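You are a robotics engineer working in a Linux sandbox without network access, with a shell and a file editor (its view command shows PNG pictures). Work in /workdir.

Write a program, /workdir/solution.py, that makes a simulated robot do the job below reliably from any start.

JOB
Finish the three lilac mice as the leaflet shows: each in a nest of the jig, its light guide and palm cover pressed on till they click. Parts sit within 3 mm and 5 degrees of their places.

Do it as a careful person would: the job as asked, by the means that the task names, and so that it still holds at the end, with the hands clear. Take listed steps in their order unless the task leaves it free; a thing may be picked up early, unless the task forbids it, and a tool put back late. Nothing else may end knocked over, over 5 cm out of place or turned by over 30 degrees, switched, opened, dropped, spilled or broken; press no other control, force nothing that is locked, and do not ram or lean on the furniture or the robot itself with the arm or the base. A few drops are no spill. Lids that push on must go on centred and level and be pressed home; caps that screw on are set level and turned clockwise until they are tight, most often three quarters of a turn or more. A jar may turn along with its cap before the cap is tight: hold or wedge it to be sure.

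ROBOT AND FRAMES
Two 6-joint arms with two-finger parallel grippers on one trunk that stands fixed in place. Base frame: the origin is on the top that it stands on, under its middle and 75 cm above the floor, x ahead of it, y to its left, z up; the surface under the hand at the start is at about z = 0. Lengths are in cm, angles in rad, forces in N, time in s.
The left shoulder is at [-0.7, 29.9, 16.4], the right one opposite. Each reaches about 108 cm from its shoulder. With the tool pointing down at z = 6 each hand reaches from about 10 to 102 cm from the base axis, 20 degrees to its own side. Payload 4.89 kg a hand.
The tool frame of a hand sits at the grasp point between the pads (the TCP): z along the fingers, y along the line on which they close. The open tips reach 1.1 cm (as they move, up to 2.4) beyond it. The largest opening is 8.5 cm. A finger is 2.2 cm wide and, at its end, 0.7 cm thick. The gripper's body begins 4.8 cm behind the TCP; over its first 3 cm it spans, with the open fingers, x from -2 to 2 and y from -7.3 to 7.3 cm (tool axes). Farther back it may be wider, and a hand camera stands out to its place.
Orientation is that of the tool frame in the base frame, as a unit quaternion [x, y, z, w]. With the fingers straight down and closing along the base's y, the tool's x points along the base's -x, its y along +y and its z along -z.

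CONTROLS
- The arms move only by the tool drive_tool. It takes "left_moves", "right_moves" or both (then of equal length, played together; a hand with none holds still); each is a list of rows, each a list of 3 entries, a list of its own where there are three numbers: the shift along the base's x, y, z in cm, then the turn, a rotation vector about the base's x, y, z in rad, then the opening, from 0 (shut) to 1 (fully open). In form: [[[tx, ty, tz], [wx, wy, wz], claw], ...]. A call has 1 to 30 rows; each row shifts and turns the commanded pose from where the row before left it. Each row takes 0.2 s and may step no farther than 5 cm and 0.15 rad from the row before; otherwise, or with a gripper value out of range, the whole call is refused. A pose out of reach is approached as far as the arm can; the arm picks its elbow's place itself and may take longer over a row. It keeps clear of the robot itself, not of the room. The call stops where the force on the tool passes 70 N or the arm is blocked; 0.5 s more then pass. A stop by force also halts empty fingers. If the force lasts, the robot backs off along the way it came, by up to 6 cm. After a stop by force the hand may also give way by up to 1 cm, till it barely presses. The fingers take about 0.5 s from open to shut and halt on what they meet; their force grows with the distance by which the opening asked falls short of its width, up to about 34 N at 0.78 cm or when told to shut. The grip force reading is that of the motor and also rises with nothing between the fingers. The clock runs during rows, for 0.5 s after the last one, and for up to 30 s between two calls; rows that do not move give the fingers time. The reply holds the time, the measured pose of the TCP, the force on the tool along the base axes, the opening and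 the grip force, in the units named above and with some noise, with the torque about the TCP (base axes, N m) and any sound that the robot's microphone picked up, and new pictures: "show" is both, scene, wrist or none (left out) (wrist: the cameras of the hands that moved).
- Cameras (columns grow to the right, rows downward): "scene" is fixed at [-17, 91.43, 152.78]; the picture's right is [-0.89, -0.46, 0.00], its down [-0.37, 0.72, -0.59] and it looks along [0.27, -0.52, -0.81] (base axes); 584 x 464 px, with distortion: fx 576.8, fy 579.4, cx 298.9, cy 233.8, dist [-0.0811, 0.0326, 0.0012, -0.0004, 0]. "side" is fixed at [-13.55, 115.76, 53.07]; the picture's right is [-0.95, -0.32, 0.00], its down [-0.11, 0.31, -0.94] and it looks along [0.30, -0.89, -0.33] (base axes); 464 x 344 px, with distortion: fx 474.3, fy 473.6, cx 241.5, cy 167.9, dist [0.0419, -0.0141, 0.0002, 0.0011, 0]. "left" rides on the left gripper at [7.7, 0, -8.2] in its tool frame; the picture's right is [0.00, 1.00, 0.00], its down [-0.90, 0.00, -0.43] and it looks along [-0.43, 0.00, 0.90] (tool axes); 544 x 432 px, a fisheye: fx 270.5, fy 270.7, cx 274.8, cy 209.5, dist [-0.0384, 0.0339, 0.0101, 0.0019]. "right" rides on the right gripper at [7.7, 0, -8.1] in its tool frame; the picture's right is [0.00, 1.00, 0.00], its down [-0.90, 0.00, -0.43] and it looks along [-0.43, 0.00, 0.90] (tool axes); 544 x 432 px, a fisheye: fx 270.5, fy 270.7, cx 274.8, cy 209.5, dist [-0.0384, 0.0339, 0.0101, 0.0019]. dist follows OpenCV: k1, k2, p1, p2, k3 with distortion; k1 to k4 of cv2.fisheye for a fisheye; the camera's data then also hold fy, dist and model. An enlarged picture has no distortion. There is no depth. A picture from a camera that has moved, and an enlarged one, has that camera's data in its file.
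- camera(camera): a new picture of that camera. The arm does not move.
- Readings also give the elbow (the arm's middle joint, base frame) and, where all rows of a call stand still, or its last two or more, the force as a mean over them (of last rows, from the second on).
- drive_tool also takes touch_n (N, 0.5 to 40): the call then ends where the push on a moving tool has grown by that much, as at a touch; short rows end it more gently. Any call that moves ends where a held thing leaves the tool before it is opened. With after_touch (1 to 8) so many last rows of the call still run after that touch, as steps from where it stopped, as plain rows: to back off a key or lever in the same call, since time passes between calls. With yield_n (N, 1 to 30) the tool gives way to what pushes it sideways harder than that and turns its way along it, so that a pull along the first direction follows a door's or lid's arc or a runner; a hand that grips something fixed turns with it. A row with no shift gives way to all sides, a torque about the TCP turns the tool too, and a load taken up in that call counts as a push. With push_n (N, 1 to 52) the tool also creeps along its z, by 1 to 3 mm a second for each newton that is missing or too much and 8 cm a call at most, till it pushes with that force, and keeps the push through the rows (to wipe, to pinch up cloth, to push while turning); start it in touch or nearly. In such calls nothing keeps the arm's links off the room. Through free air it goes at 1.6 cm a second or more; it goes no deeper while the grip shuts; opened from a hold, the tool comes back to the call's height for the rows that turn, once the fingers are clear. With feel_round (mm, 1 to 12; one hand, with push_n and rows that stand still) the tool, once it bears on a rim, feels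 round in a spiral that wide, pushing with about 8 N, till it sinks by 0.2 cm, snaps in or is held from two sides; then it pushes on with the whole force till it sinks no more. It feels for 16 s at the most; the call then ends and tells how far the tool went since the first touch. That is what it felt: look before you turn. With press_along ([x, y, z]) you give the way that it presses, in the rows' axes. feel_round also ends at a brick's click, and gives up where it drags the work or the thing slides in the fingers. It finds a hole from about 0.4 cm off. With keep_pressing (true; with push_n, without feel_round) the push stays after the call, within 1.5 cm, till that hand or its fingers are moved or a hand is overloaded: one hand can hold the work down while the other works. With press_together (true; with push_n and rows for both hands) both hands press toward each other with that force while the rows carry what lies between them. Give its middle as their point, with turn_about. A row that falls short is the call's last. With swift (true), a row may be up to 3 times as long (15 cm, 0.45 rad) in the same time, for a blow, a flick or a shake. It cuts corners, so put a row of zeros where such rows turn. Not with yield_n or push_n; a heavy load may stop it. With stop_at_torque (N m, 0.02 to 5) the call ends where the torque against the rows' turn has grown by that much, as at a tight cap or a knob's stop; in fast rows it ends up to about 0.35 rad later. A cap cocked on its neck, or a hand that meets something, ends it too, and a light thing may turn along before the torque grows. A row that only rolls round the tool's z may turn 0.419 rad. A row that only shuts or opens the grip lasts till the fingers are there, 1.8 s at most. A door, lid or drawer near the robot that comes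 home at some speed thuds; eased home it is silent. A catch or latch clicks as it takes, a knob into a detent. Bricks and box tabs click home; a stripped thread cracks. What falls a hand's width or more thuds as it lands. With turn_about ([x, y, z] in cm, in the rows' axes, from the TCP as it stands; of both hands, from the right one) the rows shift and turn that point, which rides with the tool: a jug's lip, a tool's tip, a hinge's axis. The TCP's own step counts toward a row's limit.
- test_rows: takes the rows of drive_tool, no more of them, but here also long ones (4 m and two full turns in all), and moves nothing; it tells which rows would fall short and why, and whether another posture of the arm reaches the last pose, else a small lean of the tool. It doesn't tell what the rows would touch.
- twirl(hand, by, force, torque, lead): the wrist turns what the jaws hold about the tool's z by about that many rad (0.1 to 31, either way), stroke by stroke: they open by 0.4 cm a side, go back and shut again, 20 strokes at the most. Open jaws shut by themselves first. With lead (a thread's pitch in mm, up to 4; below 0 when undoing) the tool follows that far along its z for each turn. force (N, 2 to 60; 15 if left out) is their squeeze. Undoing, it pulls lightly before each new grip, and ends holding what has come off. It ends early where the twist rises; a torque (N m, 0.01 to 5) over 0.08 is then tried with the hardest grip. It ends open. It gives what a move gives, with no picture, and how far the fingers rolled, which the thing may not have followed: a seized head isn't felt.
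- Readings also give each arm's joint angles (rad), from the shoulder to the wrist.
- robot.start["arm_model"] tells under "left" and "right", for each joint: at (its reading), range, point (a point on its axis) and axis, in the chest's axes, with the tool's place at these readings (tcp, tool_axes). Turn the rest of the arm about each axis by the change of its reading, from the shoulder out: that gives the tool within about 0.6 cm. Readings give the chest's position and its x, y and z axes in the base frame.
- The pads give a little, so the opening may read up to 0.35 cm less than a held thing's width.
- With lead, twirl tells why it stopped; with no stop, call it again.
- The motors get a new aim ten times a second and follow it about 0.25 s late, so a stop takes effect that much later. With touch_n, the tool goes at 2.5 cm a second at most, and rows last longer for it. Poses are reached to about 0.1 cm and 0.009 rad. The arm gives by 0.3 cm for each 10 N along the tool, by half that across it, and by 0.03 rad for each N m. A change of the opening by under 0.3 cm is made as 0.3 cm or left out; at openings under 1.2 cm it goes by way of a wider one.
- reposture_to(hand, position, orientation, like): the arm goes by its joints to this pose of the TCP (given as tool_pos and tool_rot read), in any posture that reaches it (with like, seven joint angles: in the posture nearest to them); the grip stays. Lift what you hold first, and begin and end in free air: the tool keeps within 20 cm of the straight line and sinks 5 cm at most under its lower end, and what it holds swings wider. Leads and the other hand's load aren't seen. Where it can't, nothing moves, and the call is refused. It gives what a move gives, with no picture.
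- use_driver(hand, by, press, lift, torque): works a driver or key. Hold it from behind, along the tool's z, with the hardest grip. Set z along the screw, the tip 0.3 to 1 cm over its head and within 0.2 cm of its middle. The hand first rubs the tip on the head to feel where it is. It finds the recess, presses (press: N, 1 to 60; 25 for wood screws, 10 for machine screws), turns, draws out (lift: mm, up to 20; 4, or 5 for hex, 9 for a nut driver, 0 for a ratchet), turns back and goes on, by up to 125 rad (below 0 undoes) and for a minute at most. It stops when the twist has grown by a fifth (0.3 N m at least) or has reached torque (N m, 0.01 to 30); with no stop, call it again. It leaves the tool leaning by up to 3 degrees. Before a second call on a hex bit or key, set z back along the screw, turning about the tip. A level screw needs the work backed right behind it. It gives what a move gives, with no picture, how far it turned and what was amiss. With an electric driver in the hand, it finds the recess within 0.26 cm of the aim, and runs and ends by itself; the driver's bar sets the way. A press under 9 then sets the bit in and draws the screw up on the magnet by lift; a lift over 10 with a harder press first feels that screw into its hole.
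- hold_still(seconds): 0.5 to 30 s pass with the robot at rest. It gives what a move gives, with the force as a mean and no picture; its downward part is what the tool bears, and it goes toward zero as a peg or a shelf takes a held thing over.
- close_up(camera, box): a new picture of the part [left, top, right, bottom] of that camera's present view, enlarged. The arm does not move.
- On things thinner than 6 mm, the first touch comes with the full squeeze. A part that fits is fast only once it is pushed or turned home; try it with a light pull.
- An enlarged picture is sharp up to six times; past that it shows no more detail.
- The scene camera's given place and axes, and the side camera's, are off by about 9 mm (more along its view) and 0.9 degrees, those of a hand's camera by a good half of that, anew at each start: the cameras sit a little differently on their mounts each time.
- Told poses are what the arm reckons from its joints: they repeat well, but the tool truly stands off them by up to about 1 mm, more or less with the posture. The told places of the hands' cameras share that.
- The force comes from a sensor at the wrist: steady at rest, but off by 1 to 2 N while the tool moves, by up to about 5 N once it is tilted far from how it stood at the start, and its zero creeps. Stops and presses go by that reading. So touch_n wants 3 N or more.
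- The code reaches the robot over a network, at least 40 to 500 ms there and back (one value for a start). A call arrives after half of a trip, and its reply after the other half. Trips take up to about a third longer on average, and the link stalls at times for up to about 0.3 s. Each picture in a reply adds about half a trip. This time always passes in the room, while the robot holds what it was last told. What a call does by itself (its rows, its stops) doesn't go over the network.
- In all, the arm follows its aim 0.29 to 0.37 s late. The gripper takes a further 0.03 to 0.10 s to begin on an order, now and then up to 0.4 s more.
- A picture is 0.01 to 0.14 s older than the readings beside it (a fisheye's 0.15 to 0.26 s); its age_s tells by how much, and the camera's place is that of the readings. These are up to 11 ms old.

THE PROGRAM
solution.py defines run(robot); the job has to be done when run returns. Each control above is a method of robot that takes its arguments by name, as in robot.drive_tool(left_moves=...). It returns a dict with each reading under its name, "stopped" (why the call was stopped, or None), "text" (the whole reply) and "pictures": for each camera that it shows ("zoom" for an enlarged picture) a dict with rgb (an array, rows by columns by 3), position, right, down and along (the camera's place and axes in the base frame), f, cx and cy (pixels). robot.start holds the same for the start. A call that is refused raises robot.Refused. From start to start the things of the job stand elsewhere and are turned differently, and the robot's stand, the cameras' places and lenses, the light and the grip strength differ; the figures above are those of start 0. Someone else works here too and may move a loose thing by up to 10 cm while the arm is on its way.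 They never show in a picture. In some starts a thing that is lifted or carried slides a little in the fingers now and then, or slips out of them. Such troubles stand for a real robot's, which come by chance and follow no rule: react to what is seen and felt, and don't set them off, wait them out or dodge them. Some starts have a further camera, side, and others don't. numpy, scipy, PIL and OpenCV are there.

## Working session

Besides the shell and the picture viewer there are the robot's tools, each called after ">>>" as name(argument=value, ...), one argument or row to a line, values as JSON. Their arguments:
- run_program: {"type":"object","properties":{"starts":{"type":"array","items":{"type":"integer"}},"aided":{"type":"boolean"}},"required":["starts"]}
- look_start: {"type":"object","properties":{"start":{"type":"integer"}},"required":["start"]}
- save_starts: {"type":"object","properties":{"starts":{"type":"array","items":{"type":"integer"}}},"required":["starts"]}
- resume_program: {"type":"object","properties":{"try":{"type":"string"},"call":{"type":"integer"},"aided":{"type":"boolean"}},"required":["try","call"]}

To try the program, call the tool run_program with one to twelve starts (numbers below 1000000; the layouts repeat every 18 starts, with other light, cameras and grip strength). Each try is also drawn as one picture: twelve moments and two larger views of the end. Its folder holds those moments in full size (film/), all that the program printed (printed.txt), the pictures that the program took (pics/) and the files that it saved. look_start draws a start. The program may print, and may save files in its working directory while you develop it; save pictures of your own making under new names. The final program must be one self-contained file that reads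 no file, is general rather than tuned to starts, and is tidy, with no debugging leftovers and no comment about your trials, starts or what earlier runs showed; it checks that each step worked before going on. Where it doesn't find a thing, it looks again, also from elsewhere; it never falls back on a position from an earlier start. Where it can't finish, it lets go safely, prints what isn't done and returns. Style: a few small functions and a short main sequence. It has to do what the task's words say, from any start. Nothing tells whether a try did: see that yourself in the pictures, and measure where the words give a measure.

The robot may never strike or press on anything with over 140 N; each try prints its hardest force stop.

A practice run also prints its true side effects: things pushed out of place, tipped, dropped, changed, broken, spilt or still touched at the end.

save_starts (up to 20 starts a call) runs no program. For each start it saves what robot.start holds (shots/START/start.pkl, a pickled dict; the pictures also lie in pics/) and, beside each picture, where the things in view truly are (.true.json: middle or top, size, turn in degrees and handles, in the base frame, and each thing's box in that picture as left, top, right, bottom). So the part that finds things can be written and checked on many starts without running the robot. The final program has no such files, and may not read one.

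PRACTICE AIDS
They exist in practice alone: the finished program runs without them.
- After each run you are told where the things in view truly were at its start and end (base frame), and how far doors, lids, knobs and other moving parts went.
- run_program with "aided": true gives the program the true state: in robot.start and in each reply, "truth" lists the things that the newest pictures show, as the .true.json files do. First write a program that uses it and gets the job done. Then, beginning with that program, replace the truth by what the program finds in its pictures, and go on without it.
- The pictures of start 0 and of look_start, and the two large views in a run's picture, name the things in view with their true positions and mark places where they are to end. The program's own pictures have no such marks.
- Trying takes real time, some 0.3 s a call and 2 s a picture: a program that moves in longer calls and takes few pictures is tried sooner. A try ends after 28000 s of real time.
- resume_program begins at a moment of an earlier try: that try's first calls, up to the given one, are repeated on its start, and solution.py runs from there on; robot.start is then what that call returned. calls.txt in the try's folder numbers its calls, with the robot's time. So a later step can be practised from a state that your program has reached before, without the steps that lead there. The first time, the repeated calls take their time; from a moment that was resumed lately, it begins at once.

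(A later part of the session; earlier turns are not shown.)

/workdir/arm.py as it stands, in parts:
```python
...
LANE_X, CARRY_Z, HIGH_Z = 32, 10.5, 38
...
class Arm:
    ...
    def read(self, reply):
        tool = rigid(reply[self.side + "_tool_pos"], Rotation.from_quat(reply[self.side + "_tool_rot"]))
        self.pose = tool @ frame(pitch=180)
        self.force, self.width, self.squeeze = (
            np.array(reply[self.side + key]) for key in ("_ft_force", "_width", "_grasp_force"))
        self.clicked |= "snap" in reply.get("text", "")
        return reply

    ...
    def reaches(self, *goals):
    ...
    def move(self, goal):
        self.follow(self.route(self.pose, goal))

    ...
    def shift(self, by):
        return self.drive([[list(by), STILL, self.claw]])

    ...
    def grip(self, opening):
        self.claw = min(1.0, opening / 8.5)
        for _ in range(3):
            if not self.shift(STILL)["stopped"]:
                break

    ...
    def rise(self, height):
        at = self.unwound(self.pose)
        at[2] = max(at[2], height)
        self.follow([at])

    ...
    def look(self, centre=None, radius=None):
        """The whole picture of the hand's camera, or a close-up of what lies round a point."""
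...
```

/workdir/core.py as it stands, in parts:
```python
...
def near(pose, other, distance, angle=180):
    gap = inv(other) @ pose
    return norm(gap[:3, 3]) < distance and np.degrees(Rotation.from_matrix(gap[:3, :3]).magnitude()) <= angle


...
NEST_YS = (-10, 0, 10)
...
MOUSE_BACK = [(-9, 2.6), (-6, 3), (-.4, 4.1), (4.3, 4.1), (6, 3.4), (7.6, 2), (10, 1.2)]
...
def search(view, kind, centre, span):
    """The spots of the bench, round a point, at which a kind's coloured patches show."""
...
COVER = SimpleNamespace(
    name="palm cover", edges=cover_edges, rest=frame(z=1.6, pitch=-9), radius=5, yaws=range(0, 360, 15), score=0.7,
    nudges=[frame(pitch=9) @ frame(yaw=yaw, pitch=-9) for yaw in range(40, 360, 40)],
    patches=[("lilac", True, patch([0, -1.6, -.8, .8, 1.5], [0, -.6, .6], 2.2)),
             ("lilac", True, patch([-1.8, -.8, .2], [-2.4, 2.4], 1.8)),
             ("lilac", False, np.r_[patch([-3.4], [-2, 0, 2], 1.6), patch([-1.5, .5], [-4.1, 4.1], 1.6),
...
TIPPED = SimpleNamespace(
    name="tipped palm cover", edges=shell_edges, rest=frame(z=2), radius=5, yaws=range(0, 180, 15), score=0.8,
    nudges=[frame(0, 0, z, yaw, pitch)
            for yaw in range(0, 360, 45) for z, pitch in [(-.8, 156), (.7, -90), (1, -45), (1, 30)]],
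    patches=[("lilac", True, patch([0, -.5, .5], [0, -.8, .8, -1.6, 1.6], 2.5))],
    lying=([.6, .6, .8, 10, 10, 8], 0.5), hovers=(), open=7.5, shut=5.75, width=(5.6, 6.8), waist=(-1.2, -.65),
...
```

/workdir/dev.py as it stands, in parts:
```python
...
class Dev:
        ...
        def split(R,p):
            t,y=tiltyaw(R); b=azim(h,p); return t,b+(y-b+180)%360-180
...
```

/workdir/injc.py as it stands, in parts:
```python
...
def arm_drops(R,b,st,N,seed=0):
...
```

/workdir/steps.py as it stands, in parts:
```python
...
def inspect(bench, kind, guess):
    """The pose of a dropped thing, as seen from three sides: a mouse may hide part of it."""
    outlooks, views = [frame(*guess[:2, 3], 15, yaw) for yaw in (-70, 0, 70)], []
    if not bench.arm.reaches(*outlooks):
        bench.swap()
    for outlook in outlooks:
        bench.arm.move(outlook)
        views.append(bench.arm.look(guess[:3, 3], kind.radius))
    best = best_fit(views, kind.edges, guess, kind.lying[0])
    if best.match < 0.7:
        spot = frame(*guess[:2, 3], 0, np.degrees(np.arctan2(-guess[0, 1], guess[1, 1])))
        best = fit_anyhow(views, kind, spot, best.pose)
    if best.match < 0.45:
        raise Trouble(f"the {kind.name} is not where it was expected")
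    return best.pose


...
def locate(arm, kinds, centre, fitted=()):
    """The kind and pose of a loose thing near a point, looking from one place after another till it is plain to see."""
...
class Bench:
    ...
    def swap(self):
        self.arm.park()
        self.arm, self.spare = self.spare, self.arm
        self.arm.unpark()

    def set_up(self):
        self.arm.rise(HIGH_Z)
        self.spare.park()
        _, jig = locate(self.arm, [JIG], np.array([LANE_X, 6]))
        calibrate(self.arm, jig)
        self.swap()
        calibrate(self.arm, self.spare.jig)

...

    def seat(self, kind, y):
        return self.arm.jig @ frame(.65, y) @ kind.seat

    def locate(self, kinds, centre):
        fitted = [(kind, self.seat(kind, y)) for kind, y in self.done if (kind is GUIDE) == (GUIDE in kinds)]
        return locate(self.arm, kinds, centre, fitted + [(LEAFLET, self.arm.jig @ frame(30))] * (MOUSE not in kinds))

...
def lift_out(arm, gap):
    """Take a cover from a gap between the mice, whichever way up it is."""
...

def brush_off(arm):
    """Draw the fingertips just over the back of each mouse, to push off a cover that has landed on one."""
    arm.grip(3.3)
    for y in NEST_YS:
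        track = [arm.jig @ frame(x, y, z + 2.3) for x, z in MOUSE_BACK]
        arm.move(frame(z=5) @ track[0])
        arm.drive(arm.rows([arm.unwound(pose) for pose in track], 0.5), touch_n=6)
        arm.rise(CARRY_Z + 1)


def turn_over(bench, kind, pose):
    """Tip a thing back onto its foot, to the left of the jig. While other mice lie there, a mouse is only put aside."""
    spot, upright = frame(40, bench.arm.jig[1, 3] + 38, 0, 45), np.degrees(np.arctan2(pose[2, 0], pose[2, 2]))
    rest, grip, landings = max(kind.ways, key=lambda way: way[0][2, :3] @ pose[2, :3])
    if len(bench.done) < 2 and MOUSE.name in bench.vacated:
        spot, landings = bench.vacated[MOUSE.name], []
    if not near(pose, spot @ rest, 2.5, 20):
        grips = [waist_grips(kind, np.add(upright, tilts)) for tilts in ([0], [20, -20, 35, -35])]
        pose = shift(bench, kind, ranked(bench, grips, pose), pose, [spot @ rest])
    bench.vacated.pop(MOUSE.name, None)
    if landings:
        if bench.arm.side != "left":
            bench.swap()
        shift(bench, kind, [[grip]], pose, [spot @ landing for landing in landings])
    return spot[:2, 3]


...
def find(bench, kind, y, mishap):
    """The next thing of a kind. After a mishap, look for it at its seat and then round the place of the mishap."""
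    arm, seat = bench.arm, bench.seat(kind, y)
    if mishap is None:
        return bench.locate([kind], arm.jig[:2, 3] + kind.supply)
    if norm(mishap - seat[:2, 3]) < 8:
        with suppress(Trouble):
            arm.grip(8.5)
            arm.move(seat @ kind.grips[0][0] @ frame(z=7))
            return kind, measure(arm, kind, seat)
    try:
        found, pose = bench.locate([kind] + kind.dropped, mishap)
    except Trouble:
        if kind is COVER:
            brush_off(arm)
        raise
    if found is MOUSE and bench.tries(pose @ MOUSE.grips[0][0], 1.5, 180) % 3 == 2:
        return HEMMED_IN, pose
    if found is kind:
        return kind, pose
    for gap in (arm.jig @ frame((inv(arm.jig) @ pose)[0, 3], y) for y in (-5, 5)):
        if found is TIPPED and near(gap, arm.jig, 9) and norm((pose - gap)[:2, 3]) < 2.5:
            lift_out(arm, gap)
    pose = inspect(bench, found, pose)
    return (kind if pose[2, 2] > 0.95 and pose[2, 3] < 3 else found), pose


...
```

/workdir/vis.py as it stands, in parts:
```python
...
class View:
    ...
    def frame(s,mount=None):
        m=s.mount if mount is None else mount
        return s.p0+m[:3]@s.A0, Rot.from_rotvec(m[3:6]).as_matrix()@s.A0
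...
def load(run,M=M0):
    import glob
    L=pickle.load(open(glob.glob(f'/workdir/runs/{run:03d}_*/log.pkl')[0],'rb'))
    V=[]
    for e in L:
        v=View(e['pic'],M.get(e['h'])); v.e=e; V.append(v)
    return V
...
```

```bash
cd /workdir && for r in "360 452 460" "360 508 524" "360 670 693" "368 804 820" "368 898 935"; do set -- $r; echo == $r; awk -v a=$2 -v b=$3 '$1>=a && $1<=b' runs/063_start$1/spy.txt | cut -c1-175 | sed 's/ F \[[^]]*\]//'; done; grep -n "ITEM" runs/063_start360/spy.txt | tail -3
```

```text
== 360 452 460
452 M pick_up l cover #91 m=0.97  at [  39.92   27.9     1.04 -136.94] d [ 0.03 -0.03 -0.04  0.15  0.18 -0.06]
453    l 4  t 863.7 p [41.35, 29.16, 2.72] w 7.47 g 0.0 
454    l 4  t 865.4 p [41.27, 29.13, 2.71] w 7.47 g 0.0 
455    l 4  t 867.1 p [41.28, 29.12, 2.7] w 7.47 g 0.1 
456    l 4  t 869.0 p [41.32, 29.16, 2.75] w 6.1 g 11.9 
457    l 6  t 871.1 p [41.3, 29.15, 10.44] w 6.1 g 11.5 
458    l 30  t 878.0 p [32.0, 29.89, 10.48] w 6.1 g 11.8 
459    l 19  t 880.5 p [32.0, 30.08, 10.48] w 6.1 g 12.0 left hand out of reach, approached as far as the arm can: row 8 (row 8: the arm would meet the ro
459 PRINT Trying again: the left arm did not arrive: out of reach.
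460    l 4  t 882.2 p [31.99, 30.08, 10.47] w 6.1 g 11.7 
== 360 508 524
508   test left hand would fall short: row 6, 7, 8 (row 6: joint 3 at its end (1 is at the shoulder); short by 4.5 cm and 0.105 rad; no clear posture reaches the
508 PRINT Trying again: no palm cover was found.
509    l 4  t 984.4 p [39.94, 33.91, 7.25] w 8.51 g 0.1 
510    l 4  t 986.1 p [39.94, 33.91, 7.25] w 8.51 g 0.0 
511    l 5  t 988.0 p [39.97, 37.58, 10.67] w 8.51 g 0.1 
512    l 4  t 989.7 p [39.97, 37.58, 10.66] w 8.51 g 0.0 
513    l 4  t 991.4 p [39.97, 37.58, 10.66] w 8.51 g 0.0 
514   test left hand would fall short: row 3, 4, 5, 6, 7, 8 (row 3: the arm would meet the robot's body; short by 5.9 cm and 0.401 rad; another posture of the ar
515   test left hand would fall short: row 3, 4, 5, 6, 7, 8 (row 3: the arm would meet the robot's body; short by 6.1 cm and 0.384 rad; another posture of the ar
516   test left hand would fall short: row 3, 4, 5, 6, 7, 8 (row 3: the arm would meet the robot's body; short by 7.1 cm and 0.401 rad; another posture of the ar
517   test left hand would fall short: row 3, 4 (row 3: the arm would meet the robot's body; short by 6.3 cm and 0.314 rad; another posture of the arm reaches th
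518   test left hand would fall short: row 3, 4, 5, 6, 7, 8 (row 3: the arm would meet the robot's body; short by 9.4 cm and 0.419 rad; another posture of the ar
519   test left hand would fall short: row 3, 4, 5, 6, 7, 8 (row 3: the arm would meet the robot's body; short by 12.0 cm and 0.419 rad; another posture of the a
520   test left hand would fall short: row 3, 4, 5, 6, 7, 8 (row 3: the arm would meet the robot's body; short by 15.0 cm and 0.419 rad; another posture of the a
521   test left hand would fall short: row 3, 4, 5, 6, 7, 8 (row 3: the arm would meet the robot's body; short by 18.1 cm and 0.436 rad; no clear posture reaches
522    l 4  t 995.7 p [39.97, 37.58, 10.66] w 3.33 g 0.1 
523    l 29  t 998.4 p [31.91, 23.1, 10.72] w 3.33 g 0.1 left hand out of reach, approached as far as the arm can: row 9 (row 9: the arm would meet the ro
523 PRINT Trying again: the left arm did not arrive: out of reach.
524    l 4  t 1000.1 p [31.94, 23.1, 10.72] w 3.33 g 0.0 
== 360 670 693
670 R l tipped #131 m=[0.59 0.88]  at [  21.22  -38.8     1.29   38.52   23.67 -173.87]
671   test left hand would fall short: row 5, 6, 7, 11, 12, 13, 17, 18 (row 5: the arm would meet the other arm; short by 1.2 cm and 0.0 rad; no clear posture re
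672    l 4  t 1270.5 p [32.03, 5.99, 38.01] w 8.51 g 0.1 
673    l 21  t 1275.6 p [45.96, 41.91, 37.99] w 8.51 g 0.0 
674    l 27  t 1281.9 p [-13.93, 76.73, 38.05] w 8.51 g 0.0 
675    r 27  t 1288.2 p [46.07, -42.04, 37.96] w 8.51 g 0.0 
676    r 24  t 1293.1 p [23.45, -38.8, 14.93] w 8.51 g 0.1 right hand out of reach, approached as far as the arm can: row 20 (row 20: the arm would meet the
676 PRINT Trying again: the right arm did not arrive: out of reach.
677    r 4  t 1294.8 p [23.45, -38.81, 14.94] w 8.51 g 0.0 
678    r 4  t 1296.5 p [23.45, -38.81, 14.94] w 8.51 g 0.1 
679    r 5  t 1298.4 p [23.44, -38.81, 19.91] w 8.51 g 0.1 
680    r 4  t 1300.1 p [23.44, -38.81, 19.91] w 8.51 g 0.1 
681    r 4  t 1301.8 p [23.44, -38.81, 19.91] w 8.51 g 0.0 
682   test every row is in reach
683    r 20  t 1307.0 p [32.01, -35.98, 37.99] w 8.51 g 0.1 
685 R r tipped #133 m=[0.78 0.97]  at [  21.12  -39.11    1.26   38.     24.61 -174.99]
686   test right hand would fall short: row 5, 6, 7, 11, 12, 13, 17, 18 (row 5: the arm would meet the robot's body; short by 2.7 cm and 0.0 rad; no clear postur
687    r 4  t 1310.8 p [32.01, -35.98, 37.99] w 8.51 g 0.0 
688    r 12  t 1314.1 p [45.99, -41.92, 38.05] w 8.51 g 0.2 
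689    r 27  t 1320.4 p [-14.0, -76.71, 37.95] w 8.51 g 0.2 
690    l 27  t 1326.7 p [45.96, 41.99, 37.93] w 8.51 g 0.1 
691    l 30  t 1333.6 p [31.98, -38.92, 14.97] w 8.51 g 0.0 
692    l 8  t 1335.3 p [22.5, -38.98, 14.96] w 8.51 g 0.1 left hand out of reach, approached as far as the arm can: row 4 (row 4: the arm would meet the oth
692 PRINT Trying again: the left arm did not arrive: out of reach.
693    l 4  t 1337.0 p [22.51, -38.98, 14.95] w 8.51 g 0.0 
== 368 804 820
804 I #169 m=0.96 at [ 29.21  48.86   2.4   37.29 -88.28  83.59] up 1.00
805   test left hand would fall short: row 8 (row 8: the arm would meet the robot's body; short by 0.3 cm and 0.0 rad; another posture of the arm reaches the las
806   test every row is in reach
807    l 4  t 1464.0 p [29.22, 48.83, 14.99] w 7.52 g 0.0 
808    l 27  t 1470.3 p [30.89, 50.62, 9.28] w 7.52 g 0.1 
809 M pick_up l cover #171 m=1.00  at [  29.18   48.85    2.45 -105.29] d [ 0.05  0.03 -0.01  2.74 -1.18  0.53]
810    l 4  t 1472.2 p [29.97, 49.99, 6.4] w 7.52 g 0.0 
811    l 17 {'touch_n': 6} t 1476.4 p [29.15, 49.59, 2.5] w 7.52 g 0.1 
812 M pick_up l cover #172 m=1.00  at [ 29.15  48.84   2.42 -85.54] d [-0.03  0.03 -0.01 -0.58  0.07 -0.13]
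813    l 4  t 1478.3 p [29.16, 49.58, 2.49] w 7.52 g 0.0 
814    l 4  t 1480.0 p [29.16, 49.58, 2.49] w 7.52 g 0.1 
815    l 4  t 1481.6 p [29.08, 49.65, 2.58] w 7.52 g 0.1 
816    l 4  t 1483.4 p [29.08, 49.67, 2.69] w 6.23 g 16.4 
817    l 6  t 1485.5 p [29.05, 49.61, 10.37] w 6.23 g 15.7 
818    l 17  t 1489.8 p [40.88, 63.08, 8.01] w 6.23 g 15.6 
819    l 5  t 1490.9 p [40.88, 63.09, 7.03] w 6.23 g 16.0 left hand out of reach, approached as far as the arm can: row 1 (row 1: joint 6 at its end (1 is 
819 PRINT Trying again: the left arm did not arrive: out of reach.
820    l 4  t 1492.5 p [40.88, 63.08, 7.03] w 6.23 g 15.6 
== 368 898 935
898    l 4  t 1641.7 p [32.01, 34.99, 10.49] w 5.74 g 0.0 
899    l 5  t 1643.5 p [32.78, 34.93, 15.47] w 5.74 g 0.2 
900    l 4  t 1645.2 p [32.78, 34.93, 15.47] w 5.74 g 0.0 
901    l 4  t 1647.0 p [32.78, 34.93, 15.47] w 8.51 g 0.0 
902    l 5  t 1648.8 p [36.56, 35.0, 11.27] w 8.51 g 0.0 
903 M find l cover #186 m=0.34 NONE at [36.19 34.98  3.32  0.04] d [-0.34 -0.01 -0.11  0.02 -5.49  0.33]
904    l 4  t 1651.5 p [36.56, 35.0, 11.27] w 8.51 g 0.1 
905   test every row is in reach
906    l 11  t 1654.7 p [32.01, 34.08, 37.96] w 8.51 g 0.0 
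908 R l tipped #188 m=[0.27 0.97]  at [ 20.69  46.18   2.31 177.12 -89.3  -36.62]
909   test left hand would fall short: row 5, 6, 7, 8, 11, 12, 13, 14, 17, 18 (row 5: the arm would meet the robot's body; short by 5.1 cm and 0.0 rad; no clear 
910    l 4  t 1658.4 p [32.01, 34.07, 37.96] w 8.51 g 0.0 
911    l 13  t 1661.9 p [46.0, 41.96, 37.97] w 8.51 g 0.1 
912    l 27  t 1668.1 p [-14.02, 76.7, 37.97] w 8.51 g 0.0 
913    r 27  t 1674.3 p [45.95, -41.99, 37.94] w 8.47 g 0.1 
914    r 30  t 1681.2 p [31.98, 39.74, 16.75] w 8.47 g 0.1 
915    r 10  t 1682.4 p [31.99, 43.55, 15.63] w 8.47 g 0.0 right hand out of reach, approached as far as the arm can: row 2 (row 2: joint 3 at its end (1 is 
915 PRINT Trying again: the right arm did not arrive: out of reach.
916    r 4  t 1684.0 p [31.98, 43.55, 15.63] w 8.47 g 0.1 
917    r 4  t 1685.7 p [31.98, 43.56, 15.63] w 8.47 g 0.1 
918    r 5  t 1686.7 p [31.95, 43.39, 16.5] w 8.47 g 0.0 right hand out of reach, approached as far as the arm can: row 1 (row 1: joint 3 at its end (1 is a
919    r 4  t 1688.3 p [31.94, 43.38, 16.52] w 8.47 g 0.1 
920    r 4  t 1689.9 p [31.94, 43.38, 16.51] w 8.47 g 0.0 
921   test right hand would fall short: row 3, 4, 5, 6 (row 3: joint 3 at its end (1 is at the shoulder); short by 10.2 cm and 0.559 rad; no clear posture reache
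922   test right hand would fall short: row 4, 5, 6 (row 4: joint 3 at its end (1 is at the shoulder); short by 7.6 cm and 0.384 rad; no clear posture reaches th
923   test right hand would fall short: row 3, 4, 5, 6 (row 3: joint 3 at its end (1 is at the shoulder); short by 14.0 cm and 0.593 rad; no clear posture reache
924   test every row is in reach
925    r 18  t 1695.1 p [31.99, 19.94, 38.06] w 8.47 g 0.1 
927 R r tipped #190 m=[0.29 0.44] NONE at [ 20.53  46.06   2.79 -29.15 -49.89  13.34]
928 R r tipped #191 m=[0.27 0.97]  at [ 20.71  45.99   2.73 163.27 -89.85 -22.91]
929   test right hand would fall short: row 4, 5, 6, 7, 8, 9, 10, 11, 12, 13, 14, 15, 16, 17, 18 (row 4: joint 3 at its end (1 is at the shoulder); short by 3.6 
930    r 4  t 1700.7 p [31.99, 19.94, 38.06] w 8.47 g 0.0 
931    r 28  t 1707.1 p [46.01, -41.96, 37.97] w 8.47 g 0.1 
932    r 27  t 1713.3 p [-14.0, -76.7, 38.02] w 8.47 g 0.1 
933    l 27  t 1719.5 p [45.96, 42.1, 38.02] w 8.51 g 0.0 
934    l 23  t 1723.9 p [25.8, 45.95, 14.96] w 8.51 g 0.1 left hand out of reach, approached as far as the arm can: row 18 (row 18: the arm would meet the 
934 PRINT Trying again: the left arm did not arrive: out of reach.
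935    l 4  t 1725.6 p [25.8, 45.96, 14.97] w 8.51 g 0.1 
304:307 ITEM palm cover -10
375:376 ITEM palm cover 0
591:591 ITEM palm cover 10
```

```bash
cd /workdir && awk '$1>=820 && $1<=898' runs/063_start368/spy.txt | cut -c1-150 | sed 's/ F \[[^]]*\]//' | grep -v "test " | awk 'NR<=14 || / [RI] |PRINT|DROP|STOP/' ; echo; awk '$1>=376 && $1<=420' runs/063_start360/spy.txt | cut -c1-130 | sed 's/ F \[[^]]*\]//' | grep -E " [RI] |PRINT|DROP|STOP|M pick"; for s in 358 359 361 362 363 364 365 367; do echo -n "$s: "; grep -cE "DROP" runs/063_start$s/spy.txt | tr '\n' ' '; grep "click" runs/063_start$s/spy.txt | grep -v snap | cut -c1-150 | sed 's/ F \[[^]]*\]//'; echo; done
```

```text
820    l 4  t 1492.5 p [40.88, 63.08, 7.03] w 6.23 g 15.6 
821    l 4  t 1494.1 p [40.8, 63.02, 10.43] w 6.23 g 15.5 
822    l 17  t 1498.3 p [29.14, 49.69, 10.51] w 6.23 g 15.3 
823    l 30 {'touch_n': 4} t 1505.2 p [29.13, 49.74, 2.69] w 6.23 g 15.6 
824    l 4  t 1507.0 p [29.13, 49.74, 2.69] w 7.18 g 0.0 
825    l 5  t 1508.8 p [30.18, 50.25, 7.55] w 7.18 g 0.0 
826    l 4  t 1510.5 p [30.17, 50.23, 10.51] w 7.18 g 0.1 
827    l 4  t 1512.3 p [30.17, 50.23, 10.51] w 8.51 g 0.1 
829    l 19  t 1517.1 p [32.04, 48.0, 37.97] w 8.51 g 0.0 
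831 R l tipped #174 m=[0.22 0.97]  at [ 29.21  48.92   2.46  53.54 -89.33  67.64]
833    l 18  t 1523.4 p [29.23, 48.86, 14.97] w 8.51 g 0.0 
835    l 17  t 1527.9 p [29.16, 49.0, 14.97] w 8.51 g 0.1 
837    l 17  t 1532.4 p [29.22, 48.91, 14.96] w 8.51 g 0.0 
838 I #176 m=0.98 at [ 29.17  48.89   2.42  47.46 -88.55  73.56] up 1.00
882 R l palm c #183 m=[1.]  at [40.05 63.74  1.33 90.1  -9.29  0.01]
896 DROP [-0.  12.   9.5]
896 PRINT Trying again: INJECTED.

381 R r palm c #78 m=[1.]  at [ 28.   -43.59   1.64   0.41  -9.03  -0.11]
395 M pick_up l cover #79 m=0.98  at [ 28.06 -43.57   1.62   0.52] d [ 0.06  0.03 -0.03  0.11  0.58  0.31]
398 M pick_up l cover #80 m=0.97  at [ 28.03 -43.58   1.59   0.21] d [-0.04 -0.01 -0.02 -0.3   0.02 -0.18]
405 DROP [-2.1  0.   9.4]
405 PRINT Trying again: INJECTED.
418 R l tipped #83 m=[0.18 0.53]  at [ 18.3  -12.86   2.86  -4.71 -70.71  16.89]
419 R l tipped #84 m=[0.33 0.97]  at [  17.11  -13.18    1.17 -161.24   24.57 -174.67]
358: 5 
359: 5 
361: 5 
362: 5 
363: 5 462    l 17 {'touch_n': 6} t 852.0 p [31.78, -1.7, 6.29] w 7.52 g 0.1 heard: click stopped in row 8 (left hand): the force on the t
466    l 5  t 857.8 p [30.14, 1.13, 10.19] w 7.52 g 0.1 heard: click

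364: 5 
365: 5 478    l 4  t 869.7 p [32.28, -6.97, 7.73] w 7.92 g 3.4 heard: click, click
513    l 4  t 932.5 p [32.22, -5.65, 8.29] w 7.56 g 0.4 heard: click

367: 5 415    l 5  t 798.5 p [34.37, -17.42, 10.18] w 6.12 g 12.6 heard: click
```

```bash
cd /workdir && python3 - <<'EOF'
import re,pickle,glob,numpy as np,main as M
for s in (358,359,360,361,362,363,364,365,367,368):
    d=f'runs/063_start{s}'; b=pickle.load(open(sorted(glob.glob(d+'/bench*.pkl'))[0],'rb')); J=M.inv(b.arm.jig)
    out=[]; on=False; last=None
    for l in open(d+'/spy.txt'):
        w=l.split()
        if len(w)<2: continue
        if w[1]=='ITEM' and 'cover' in l: on=True; out.append('|')
        if not on: continue
        if w[1]=='DROP': out.append(f'\n  {w[0]} D'); last=None
        m=re.search(r' at \[(.*?)\]',l)
        if (w[1]=='I' or w[1]=='R' and 'NONE' not in l) and m:
            v=np.array(m[1].split(),float); P=J@M.frame(*v); p=P[:3,3]
            if abs(p[0])<9 and abs(p[1])<16:
                t=f"{w[1]}({p[0]:.0f},{p[1]:.0f},{p[2]:.1f};{np.degrees(np.arccos(P[2,2])):.0f})"
                if out[-1][0]=='R' and w[1]=='R': out[-1]=t
                else: out.append(t)
            elif out[-1]!='off': out.append('off')
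        if w[1]=='PRINT' and 'INJ' not in l: out.append('!'+' '.join(w[-3:])[:14])
        if 'click' in l and 'snap' not in l and w[1]!='PRINT': out.append('CLICK')
    print(s,' '.join(out).replace('| off','|'))
EOF
```

```text
358 | 
  303 D off | 
  377 D off 
  400 D off | 
  526 D off 
  547 D off
359 | 
  367 D off | 
  489 D off 
  566 D off | 
  651 D off 
  674 D off R(8,5,1.2;156) I(8,5,1.0;156) off
360 | 
  326 D off | 
  405 D off !out of reach. off !cover was foun !out of reach. off 
  546 D | !cover was foun !cover was foun off !out of reach. off !out of reach. off !out of reach. off !out of reach. off !out of reach. off !out of reach. off !out of reach. off !out of reach. off !out of reach. !palm cover 10
361 | 
  367 D off | 
  436 D off 
  515 D R(3,6,2.5;63) off | !cover was foun R(3,6,2.4;92) !set down first R(6,6,1.3;131) !set down first R(9,6,1.2;156) I(9,6,1.0;155) off 
  739 D off 
  817 D R(3,12,0.3;9) I(2,13,2.5;26) off
362 | 
  320 D off | 
  439 D off 
  513 D | 
  578 D off 
  654 D off
363 | 
  317 D | 
  384 D off 
  426 D R(-2,-15,1.4;22) I(2,2,2.8;37) CLICK !between the fi CLICK R(3,1,0.9;4) I(2,2,2.8;37) off | !cover was foun !cover was foun R(1,-14,2.3;54) I(1,-13,3.6;55) off 
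  687 D off 
  768 D R(1,14,1.6;77) I(1,13,2.9;41) off
364 | 
  328 D | 
  390 D off 
  413 D | 
  484 D off !it was expecte off 
  574 D off
365 | 
  344 D R(8,-6,1.6;31) | 
  412 D off 
  439 D R(1,-5,1.6;78) I(1,-3,3.1;37) CLICK !between the fi R(0,-13,1.5;44) I(1,-4,3.1;44) CLICK !between the fi R(2,-2,0.7;13) !set down first off !cover lies ask | !cover was foun !cover was foun R(7,-15,1.1;9) 
  724 D R(1,-5,0.6;21) !set down first R(0,-6,0.7;34) !set down first !cover was foun R(7,-7,1.5;1) 
  878 D R(2,7,2.7;59) !set down first off
367 | 
  384 D R(3,-13,2.2;20) I(3,-13,2.3;21) CLICK off | 
  482 D R(8,-3,1.4;10) 
  507 D R(8,5,2.2;75) I(8,5,2.1;75) off | 
  629 D off 
  656 D off !it was expecte off
368 | 
  325 D off | 
  454 D R(-1,-5,2.0;31) off 
  490 D R(-0,-7,5.0;24) !set down first off !did not click. | !cover was foun R(-1,-5,3.2;37) CLICK CLICK CLICK CLICK !set down first R(-7,-6,1.1;155) !set down first R(-8,-6,2.6;22) off 
  784 D off !out of reach. off 
  896 D off !out of reach. off !out of reach. off !out of reach. off !out of reach. off !out of reach. !palm cover 10
```

```bash
cd /workdir && python3 - <<'EOF'
def sub(f, a, b):
    s = open(f).read()
    assert s.count(a) == 1, (f, a, s.count(a))
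    open(f, 'w').write(s.replace(a, b))
sub('steps.py','''    if not bench.arm.reaches(*outlooks):
        bench.swap()
    for outlook in outlooks:
        bench.arm.move(outlook)
        views.append(bench.arm.look(guess[:3, 3], kind.radius))
''','''    arm = bench.arm_for(*outlooks)
    if not arm.reaches(*outlooks):
        return guess
    for outlook in outlooks:
        arm.move(outlook)
        views.append(arm.look(guess[:3, 3], kind.radius))
''')
sub('steps.py','''    def set_up(self):
''','''    def arm_for(self, *goals):
        if not self.arm.reaches(*goals):
            self.swap()
        return self.arm

    def set_up(self):
''')
sub('steps.py','''def brush_off(arm):
    """Draw the fingertips just over the back of each mouse, to push off a cover that has landed on one."""
    arm.grip(3.3)
    for y in NEST_YS:
        track = [arm.jig @ frame(x, y, z + 2.3) for x, z in MOUSE_BACK]
''','''def brush_off(bench):
    """Draw the fingertips just over the back of each mouse, to push off a cover that has landed on one."""
    arm = bench.arm_for(*[bench.arm.jig @ frame(x, y, 5) for x, y in [(-9.5, -10), (-9.5, 10), (10, 10), (10, -10)]])
    arm.grip(3.3)
    for y in NEST_YS:
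        track = [arm.jig @ frame(x, y, z + 2.3) for x, z in MOUSE_BACK]
''')
sub('steps.py','''def turn_over(''','''def find_dropped(bench, kind, mishap):
    """What lies near the place of a mishap. Unless a cover shows there clear of the mice, they are brushed first."""
    if kind is COVER:
        with suppress(Trouble):
            found, pose = bench.locate([kind] + kind.dropped, mishap)
            x, y = (inv(bench.arm.jig) @ pose)[:2, 3]
            if norm(pose[:2, 3] - mishap) < 18 and (abs(x) > 5.5 or abs(y) > 15):
                return found, pose
        brush_off(bench)
    return bench.locate([kind] + kind.dropped, mishap)


def turn_over(''')
sub('steps.py','''    try:
        found, pose = bench.locate([kind] + kind.dropped, mishap)
    except Trouble:
        if kind is COVER:
            brush_off(arm)
        raise
''','''    found, pose = find_dropped(bench, kind, mishap)
''')
sub('steps.py','''    for gap in (arm.jig @ frame((inv(arm.jig) @ pose)[0, 3], y) for y in (-5, 5)):
        if found is TIPPED and near(gap, arm.jig, 9) and norm((pose - gap)[:2, 3]) < 2.5:
            lift_out(arm, gap)
''','''    x, y = (inv(bench.arm.jig) @ pose)[:2, 3]
    if found is TIPPED and abs(x) < 7.5 and abs(abs(y) - 5) < 2.5:
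        lift_out(bench.arm, bench.arm.jig @ frame(x, 5 * np.sign(y)))
''')
sub('steps.py','''        shift(bench, kind, [[grip]], pose, [spot @ landing for landing in landings])
''','''        shift(bench, kind, [[grip]], pose, [spot @ landing for landing in landings])
        bench.arm.rise(HIGH_Z)
''')
EOF
cat core.py arm.py steps.py > main.py; awk 'length>120{print NR}' main.py; sed -n '/^def find(/,/^def in_groove/p' main.py; grep -n "t 7[0-9][0-9]\.\|DROP" runs/063_start363/spy.txt | grep -A1 DROP | head -0; python3 - <<'EOF'
import re
for s,n in ((360,670),(368,897),(363,427),(365,440),(368,648),(367,385)):
    d=f'/workdir/runs/063_start{s}'; t=0
    for l in open(d+'/spy.txt'):
        m=re.search(r" t ([\d.]+) p",l)
        if m and int(l.split()[0])<=n: t=float(m[1])
    c=min((c for c in open(d+'/calls.txt') if 'drive_tool' in c),key=lambda c:abs(float(c.split()[1])-t)); print(s,n,t,c.strip())
EOF
cat > solution.py <<'EOF'
import sys; sys.path.insert(0,'/workdir')
import main; main.ATTEMPTS=7
from res import run
EOF
```

```text
def find(bench, kind, y, mishap):
    """The next thing of a kind. After a mishap, look for it at its seat and then round the place of the mishap."""
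    arm, seat = bench.arm, bench.seat(kind, y)
    if mishap is None:
        return bench.locate([kind], arm.jig[:2, 3] + kind.supply)
    if norm(mishap - seat[:2, 3]) < 8:
        with suppress(Trouble):
            arm.grip(8.5)
            arm.move(seat @ kind.grips[0][0] @ frame(z=7))
            return kind, measure(arm, kind, seat)
    found, pose = find_dropped(bench, kind, mishap)
    if found is MOUSE and bench.tries(pose @ MOUSE.grips[0][0], 1.5, 180) % 3 == 2:
        return HEMMED_IN, pose
    if found is kind:
        return kind, pose
    x, y = (inv(bench.arm.jig) @ pose)[:2, 3]
    if found is TIPPED and abs(x) < 7.5 and abs(abs(y) - 5) < 2.5:
        lift_out(bench.arm, bench.arm.jig @ frame(x, 5 * np.sign(y)))
    pose = inspect(bench, found, pose)
    return (kind if pose[2, 2] > 0.95 and pose[2, 3] < 3 else found), pose


def in_groove(bench, guide, y):
360 670 1266.8 668 1266.8 s drive_tool
368 897 1640.1 897 1640.1 s drive_tool
363 427 790.9 427 790.9 s drive_tool
365 440 801.1 440 801.1 s drive_tool
368 648 1145.3 648 1145.3 s drive_tool
367 385 740.4 385 740.4 s drive_tool
```

```bash
cd /workdir && python3 - <<'EOF'
def sub(f, a, b):
    s = open(f).read()
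    assert s.count(a) == 1, (f, a, s.count(a))
    open(f, 'w').write(s.replace(a, b))
sub('steps.py','''    x, y = (inv(bench.arm.jig) @ pose)[:2, 3]
    if found is TIPPED and abs(x) < 7.5 and abs(abs(y) - 5) < 2.5:
        lift_out(bench.arm, bench.arm.jig @ frame(x, 5 * np.sign(y)))
''','''    along, across = bench.on_jig(pose)
    if found is TIPPED and abs(along) < 7.5 and abs(abs(across) - 5) < 2.5:
        lift_out(bench.arm, bench.arm.jig @ frame(along, 5 * np.sign(across)))
''')
sub('steps.py','''            x, y = (inv(bench.arm.jig) @ pose)[:2, 3]
            if norm(pose[:2, 3] - mishap) < 18 and (abs(x) > 5.5 or abs(y) > 15):
''','''            if norm(pose[:2, 3] - mishap) < 18 and any(np.abs(bench.on_jig(pose)) > (5.5, 15)):
''')
sub('steps.py','''    def seat(self, kind, y):
''','''    def on_jig(self, pose):
        return (inv(self.arm.jig) @ pose)[:2, 3]

    def seat(self, kind, y):
''')
EOF
cat core.py arm.py steps.py > main.py
```

```text
(no output)
```

>>> resume_program(
  try="063_start360",
  call=668,
)

```text
start 360: the program ran to its end; ended at 1580 s after 143 calls; force stops 0; side effects: none; picture: runs/064_start360/film.png
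truly, at the start (base frame, cm): bare lilac mouse middle [26.8, 18.0, 1.9], turned -22.0 degrees; bare lilac mouse middle [42.2, 19.2, 1.9], turned -19.0 degrees; bare lilac mouse middle [23.6, 35.3, 1.9], turned 176.0 degrees; pink light guide middle [28.8, -33.8, 1.6], turned -90.0 degrees; lilac palm cover middle [28.0, -43.6, 1.6], turned -89.0 degrees; pink light guide middle [37.0, -33.8, 1.6], turned -90.0 degrees; lilac palm cover middle [36.7, -42.6, 1.6], turned -92.0 degrees; pink light guide middle [45.2, -33.8, 1.6], turned -90.0 degrees; lilac palm cover middle [45.7, -42.6, 1.6], turned -82.0 degrees; leaflet middle [65.3, -10.2, 13.3], turned -90.0 degrees; yellow thumb button middle [44.7, 17.0, 2.2], slid to -0.0 (shut 0.0, open 0.1); left mouse button middle [43.1, 16.1, 2.7], turned to -0.0 degrees (shut 0.0, open 1.0); yellow speed button middle [41.9, 18.3, 3.4], slid to -0.0 (shut 0.0, open 0.1); scroll wheel middle [41.1, 16.0, 2.4], turned to -0.0 degrees (shut 0.0, open 360.0); right mouse button middle [39.6, 17.3, 2.7], turned to -0.0 degrees (shut 0.0, open 1.0); yellow thumb button middle [29.2, 15.7, 2.2], slid to -0.0 (shut 0.0, open 0.1)
truly, at the end (base frame, cm): bare lilac mouse middle [37.7, -9.9, 2.9], turned -90.0 degrees; bare lilac mouse middle [37.6, -20.0, 2.9], turned -91.0 degrees; bare lilac mouse middle [37.6, 0.1, 2.9], turned -90.0 degrees; pink light guide middle [38.7, 0.1, 3.8], turned -90.0 degrees; lilac palm cover middle [41.5, -10.0, 3.4], turned -90.0 degrees; pink light guide middle [38.7, -9.9, 3.8], turned -90.0 degrees; lilac palm cover middle [41.5, -20.0, 3.4], turned -91.0 degrees; pink light guide middle [38.7, -20.0, 3.8], turned -91.0 degrees; lilac palm cover middle [41.5, 0.1, 3.4], turned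 -90.0 degrees; yellow speed button middle [36.6, 0.1, 4.4], slid to -0.0 (shut 0.0, open 0.1); left mouse button middle [35.0, -1.7, 3.7], turned to -0.0 degrees (shut 0.0, open 1.0); right mouse button middle [35.0, 1.9, 3.7], turned to -0.0 degrees (shut 0.0, open 1.0); yellow thumb button middle [36.4, -3.0, 3.2], slid to -0.0 (shut 0.0, open 0.1); scroll wheel middle [34.2, 0.1, 3.4], turned to -0.0 degrees (shut 0.0, open 360.0); yellow speed button middle [36.7, -9.9, 4.4], slid to -0.0 (shut 0.0, open 0.1); right mouse button middle [35.0, -8.1, 3.7], turned to -0.0 degrees (shut 0.0, open 1.0)
truly, parts that move: yellow thumb button slides from 0 (shut) to 1 (open) mm: -0 at the start, -0 to -0 on the way, -0 at the end; left mouse button turns from 0 (shut) to 1 (open) degrees: -0 at the start, -0 to -0 on the way, -0 at the end; yellow speed button slides from 0 (shut) to 1 (open) mm: -0 at the start, -0 to -0 on the way, -0 at the end; scroll wheel turns from 0 (shut) to 360 (open) degrees: -0 at the start, -0 to -0 on the way, -0 at the end; right mouse button turns from 0 (shut) to 1 (open) degrees: -0 at the start, -0 to -0 on the way, -0 at the end; right mouse button turns from 0 (shut) to 1 (open) degrees: -0 at the start, -0 to -0 on the way, -0 at the end; right mouse button turns from 0 (shut) to 1 (open) degrees: -0 at the start, -0 to -0 on the way, -0 at the end; right mouse button turns from 0 (shut) to 1 (open) degrees: -0 at the start, -0 to -0 on the way, -0 at the end
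139 DONE palm cover 10
calls 143 pics 17 t 1579.6 real 211
```

>>> resume_program(
  try="063_start368",
  call=897,
)

```text
start 368: the program ran to its end; ended at 1944 s after 173 calls; force stops 0; side effects: none; picture: runs/065_start368/film.png
truly, at the start (base frame, cm): bare lilac mouse middle [9.9, 24.9, 1.9], turned -47.0 degrees; bare lilac mouse middle [32.8, 61.5, 1.9], turned -82.0 degrees; bare lilac mouse middle [14.9, 72.9, 1.9], turned -47.0 degrees; pink light guide middle [23.8, 1.2, 1.6], turned -90.0 degrees; lilac palm cover middle [24.1, -8.0, 1.6], turned -93.0 degrees; pink light guide middle [32.0, 1.2, 1.6], turned -90.0 degrees; lilac palm cover middle [31.3, -7.7, 1.6], turned -90.0 degrees; pink light guide middle [40.2, 1.2, 1.6], turned -90.0 degrees; lilac palm cover middle [41.2, -7.2, 1.6], turned -88.0 degrees; yellow thumb button middle [32.0, 58.3, 2.2], slid to -0.0 (shut 0.0, open 0.1); yellow speed button middle [31.8, 61.3, 3.4], slid to -0.0 (shut 0.0, open 0.1); left mouse button middle [30.4, 59.3, 2.7], turned to -0.0 degrees (shut 0.0, open 1.0); leaflet middle [58.0, 24.2, 13.3], turned -88.0 degrees; scroll wheel middle [29.4, 61.0, 2.4], turned to -0.0 degrees (shut 0.0, open 360.0); right mouse button middle [29.9, 62.9, 2.7], turned to -0.0 degrees (shut 0.0, open 1.0); yellow thumb button middle [11.1, 21.8, 2.2], slid to -0.0 (shut 0.0, open 0.1)
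truly, at the end (base frame, cm): bare lilac mouse middle [32.7, 35.0, 2.9], turned -90.0 degrees; bare lilac mouse middle [32.7, 14.8, 2.9], turned -90.0 degrees; bare lilac mouse middle [32.7, 25.0, 2.9], turned -90.0 degrees; pink light guide middle [33.8, 35.0, 3.8], turned -90.0 degrees; lilac palm cover middle [36.6, 25.0, 3.4], turned -91.0 degrees; pink light guide middle [33.8, 25.0, 3.8], turned -90.0 degrees; lilac palm cover middle [36.6, 35.0, 3.4], turned -90.0 degrees; pink light guide middle [33.8, 14.8, 3.8], turned -90.0 degrees; lilac palm cover middle [36.6, 14.8, 3.4], turned -90.0 degrees; yellow speed button middle [31.8, 35.0, 4.4], slid to -0.0 (shut 0.0, open 0.1); right mouse button middle [30.1, 36.8, 3.7], turned to -0.0 degrees (shut 0.0, open 1.0); left mouse button middle [30.1, 33.2, 3.7], turned to -0.0 degrees (shut 0.0, open 1.0); yellow thumb button middle [31.5, 31.9, 3.2], slid to -0.0 (shut 0.0, open 0.1); scroll wheel middle [29.3, 35.0, 3.4], turned to -0.0 degrees (shut 0.0, open 360.0); yellow speed button middle [31.7, 25.0, 4.4], slid to -0.0 (shut 0.0, open 0.1); right mouse button middle [30.1, 26.8, 3.7], turned to -0.0 degrees (shut 0.0, open 1.0)
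truly, parts that move: yellow thumb button slides from 0 (shut) to 1 (open) mm: -0 at the start, -0 to -0 on the way, -0 at the end; yellow speed button slides from 0 (shut) to 1 (open) mm: -0 at the start, -0 to -0 on the way, -0 at the end; left mouse button turns from 0 (shut) to 1 (open) degrees: -0 at the start, -0 to -0 on the way, -0 at the end; scroll wheel turns from 0 (shut) to 360 (open) degrees: -0 at the start, -0 to -0 on the way, -0 at the end; right mouse button turns from 0 (shut) to 1 (open) degrees: -0 at the start, -0 to 1.4 on the way, -0 at the end; left mouse button turns from 0 (shut) to 1 (open) degrees: -0 at the start, -0 to -0 on the way, -0 at the end; left mouse button turns from 0 (shut) to 1 (open) degrees: -0 at the start, -0 to -0 on the way, -0 at the end; right mouse button turns from 0 (shut) to 1 (open) degrees: -0 at the start, -0 to -0 on the way, -0 at the end
53 left : out of reach.
169 DONE palm cover 10
calls 173 pics 20 t 1943.5 real 221
```

>>> resume_program(
  try="063_start365",
  call=440,
)

```text
start 365: the program ran to its end; ended at 1005 s after 96 calls; force stops 0; side effects: none; picture: runs/066_start365/film.png
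truly, at the start (base frame, cm): bare lilac mouse middle [23.6, 20.2, 1.9], turned 101.0 degrees; bare lilac mouse middle [48.1, 22.2, 1.9], turned -77.0 degrees; bare lilac mouse middle [29.8, 38.5, 1.9], turned -84.0 degrees; pink light guide middle [23.8, -23.8, 1.6], turned -90.0 degrees; lilac palm cover middle [22.5, -34.0, 1.6], turned -95.0 degrees; pink light guide middle [32.0, -23.8, 1.6], turned -90.0 degrees; lilac palm cover middle [32.5, -33.3, 1.6], turned -87.0 degrees; pink light guide middle [40.2, -23.8, 1.6], turned -90.0 degrees; lilac palm cover middle [40.7, -34.1, 1.6], turned -83.0 degrees; leaflet middle [59.1, -6.7, 13.3], turned -95.0 degrees; yellow thumb button middle [47.5, 18.9, 2.2], slid to -0.0 (shut 0.0, open 0.1); yellow speed button middle [47.1, 22.0, 3.4], slid to -0.0 (shut 0.0, open 0.1); left mouse button middle [45.9, 19.8, 2.7], turned to -0.0 degrees (shut 0.0, open 1.0); scroll wheel middle [44.7, 21.4, 2.4], turned to -0.0 degrees (shut 0.0, open 360.0); right mouse button middle [45.1, 23.4, 2.7], turned to -0.0 degrees (shut 0.0, open 1.0); right mouse button middle [26.5, 18.9, 2.7], turned to -0.0 degrees (shut 0.0, open 1.0)
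truly, at the end (base frame, cm): bare lilac mouse middle [32.6, 10.2, 2.9], turned -90.0 degrees; bare lilac mouse middle [32.6, 0.2, 2.9], turned -90.0 degrees; bare lilac mouse middle [32.7, -10.0, 2.9], turned -91.0 degrees; pink light guide middle [33.6, 10.2, 3.8], turned -90.0 degrees; lilac palm cover middle [39.1, -13.6, 2.6], turned -139.0 degrees; pink light guide middle [33.7, 0.2, 3.8], turned -91.0 degrees; lilac palm cover middle [36.5, 0.2, 3.4], turned -90.0 degrees; pink light guide middle [33.8, -10.0, 3.8], turned -90.0 degrees; lilac palm cover middle [36.6, -10.0, 3.4], turned -91.0 degrees; yellow speed button middle [31.7, 0.2, 4.4], slid to -0.0 (shut 0.0, open 0.1); right mouse button middle [30.0, 2.1, 3.7], turned to -0.0 degrees (shut 0.0, open 1.0); left mouse button middle [30.0, -1.6, 3.7], turned to -0.0 degrees (shut 0.0, open 1.0); yellow thumb button middle [31.4, -2.9, 3.2], slid to -0.0 (shut 0.0, open 0.1); scroll wheel middle [29.2, 0.2, 3.4], turned to 0.1 degrees (shut 0.0, open 360.0); yellow thumb button middle [31.3, 7.1, 3.2], slid to -0.0 (shut 0.0, open 0.1); yellow speed button middle [31.6, 10.2, 4.4], slid to -0.0 (shut 0.0, open 0.1)
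truly, parts that move: yellow thumb button slides from 0 (shut) to 1 (open) mm: -0 at the start, -0 to -0 on the way, -0 at the end; yellow speed button slides from 0 (shut) to 1 (open) mm: -0 at the start, -0 to -0 on the way, -0 at the end; left mouse button turns from 0 (shut) to 1 (open) degrees: -0 at the start, -0 to -0 on the way, -0 at the end; scroll wheel turns from 0 (shut) to 360 (open) degrees: -0 at the start, -0 to 0.1 on the way, 0.1 at the end; right mouse button turns from 0 (shut) to 1 (open) degrees: -0 at the start, -0 to -0 on the way, -0 at the end; right mouse button turns from 0 (shut) to 1 (open) degrees: -0 at the start, -0 to -0 on the way, -0 at the end; right mouse button turns from 0 (shut) to 1 (open) degrees: -0 at the start, -0 to -0 on the way, -0 at the end; right mouse button turns from 0 (shut) to 1 (open) degrees: -0 at the start, -0 to -0 on the way, -0 at the end
92 DONE palm cover 0
calls 96 pics 13 t 1005.1 real 146
```

```bash
cd /workdir && cat core.py arm.py steps.py | cmp - main.py && cp main.py keep/main_066.py && wc -l main.py && grep -c click runs/065_start368/spy.txt; grep click runs/06[456]_*/spy.txt | cut -c1-170 | sed 's/ F \[[^]]*\]//'; cat > injg.py <<'EOF'
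"""dev: whole job, guides dropped anywhere on the way, covers over the mice"""
import devrun, main as M, inject, injc
def f(R):
    st=dict(n=0); injc.arm_drops(R,None,st,1,seed=5); inst=M.install
    def install(b,kind,y): st['n']=0; return inst(b,kind,y)
    M.install=install
    inject.f(R,P={'light guide':.7},N=1)
def run(robot): devrun.run(robot,f)
EOF
cat > solution.py <<'EOF'
import sys; sys.path.insert(0,'/workdir')
from injg import run
EOF
python3 -c "import injg"
```

```text
1093 main.py
0
```

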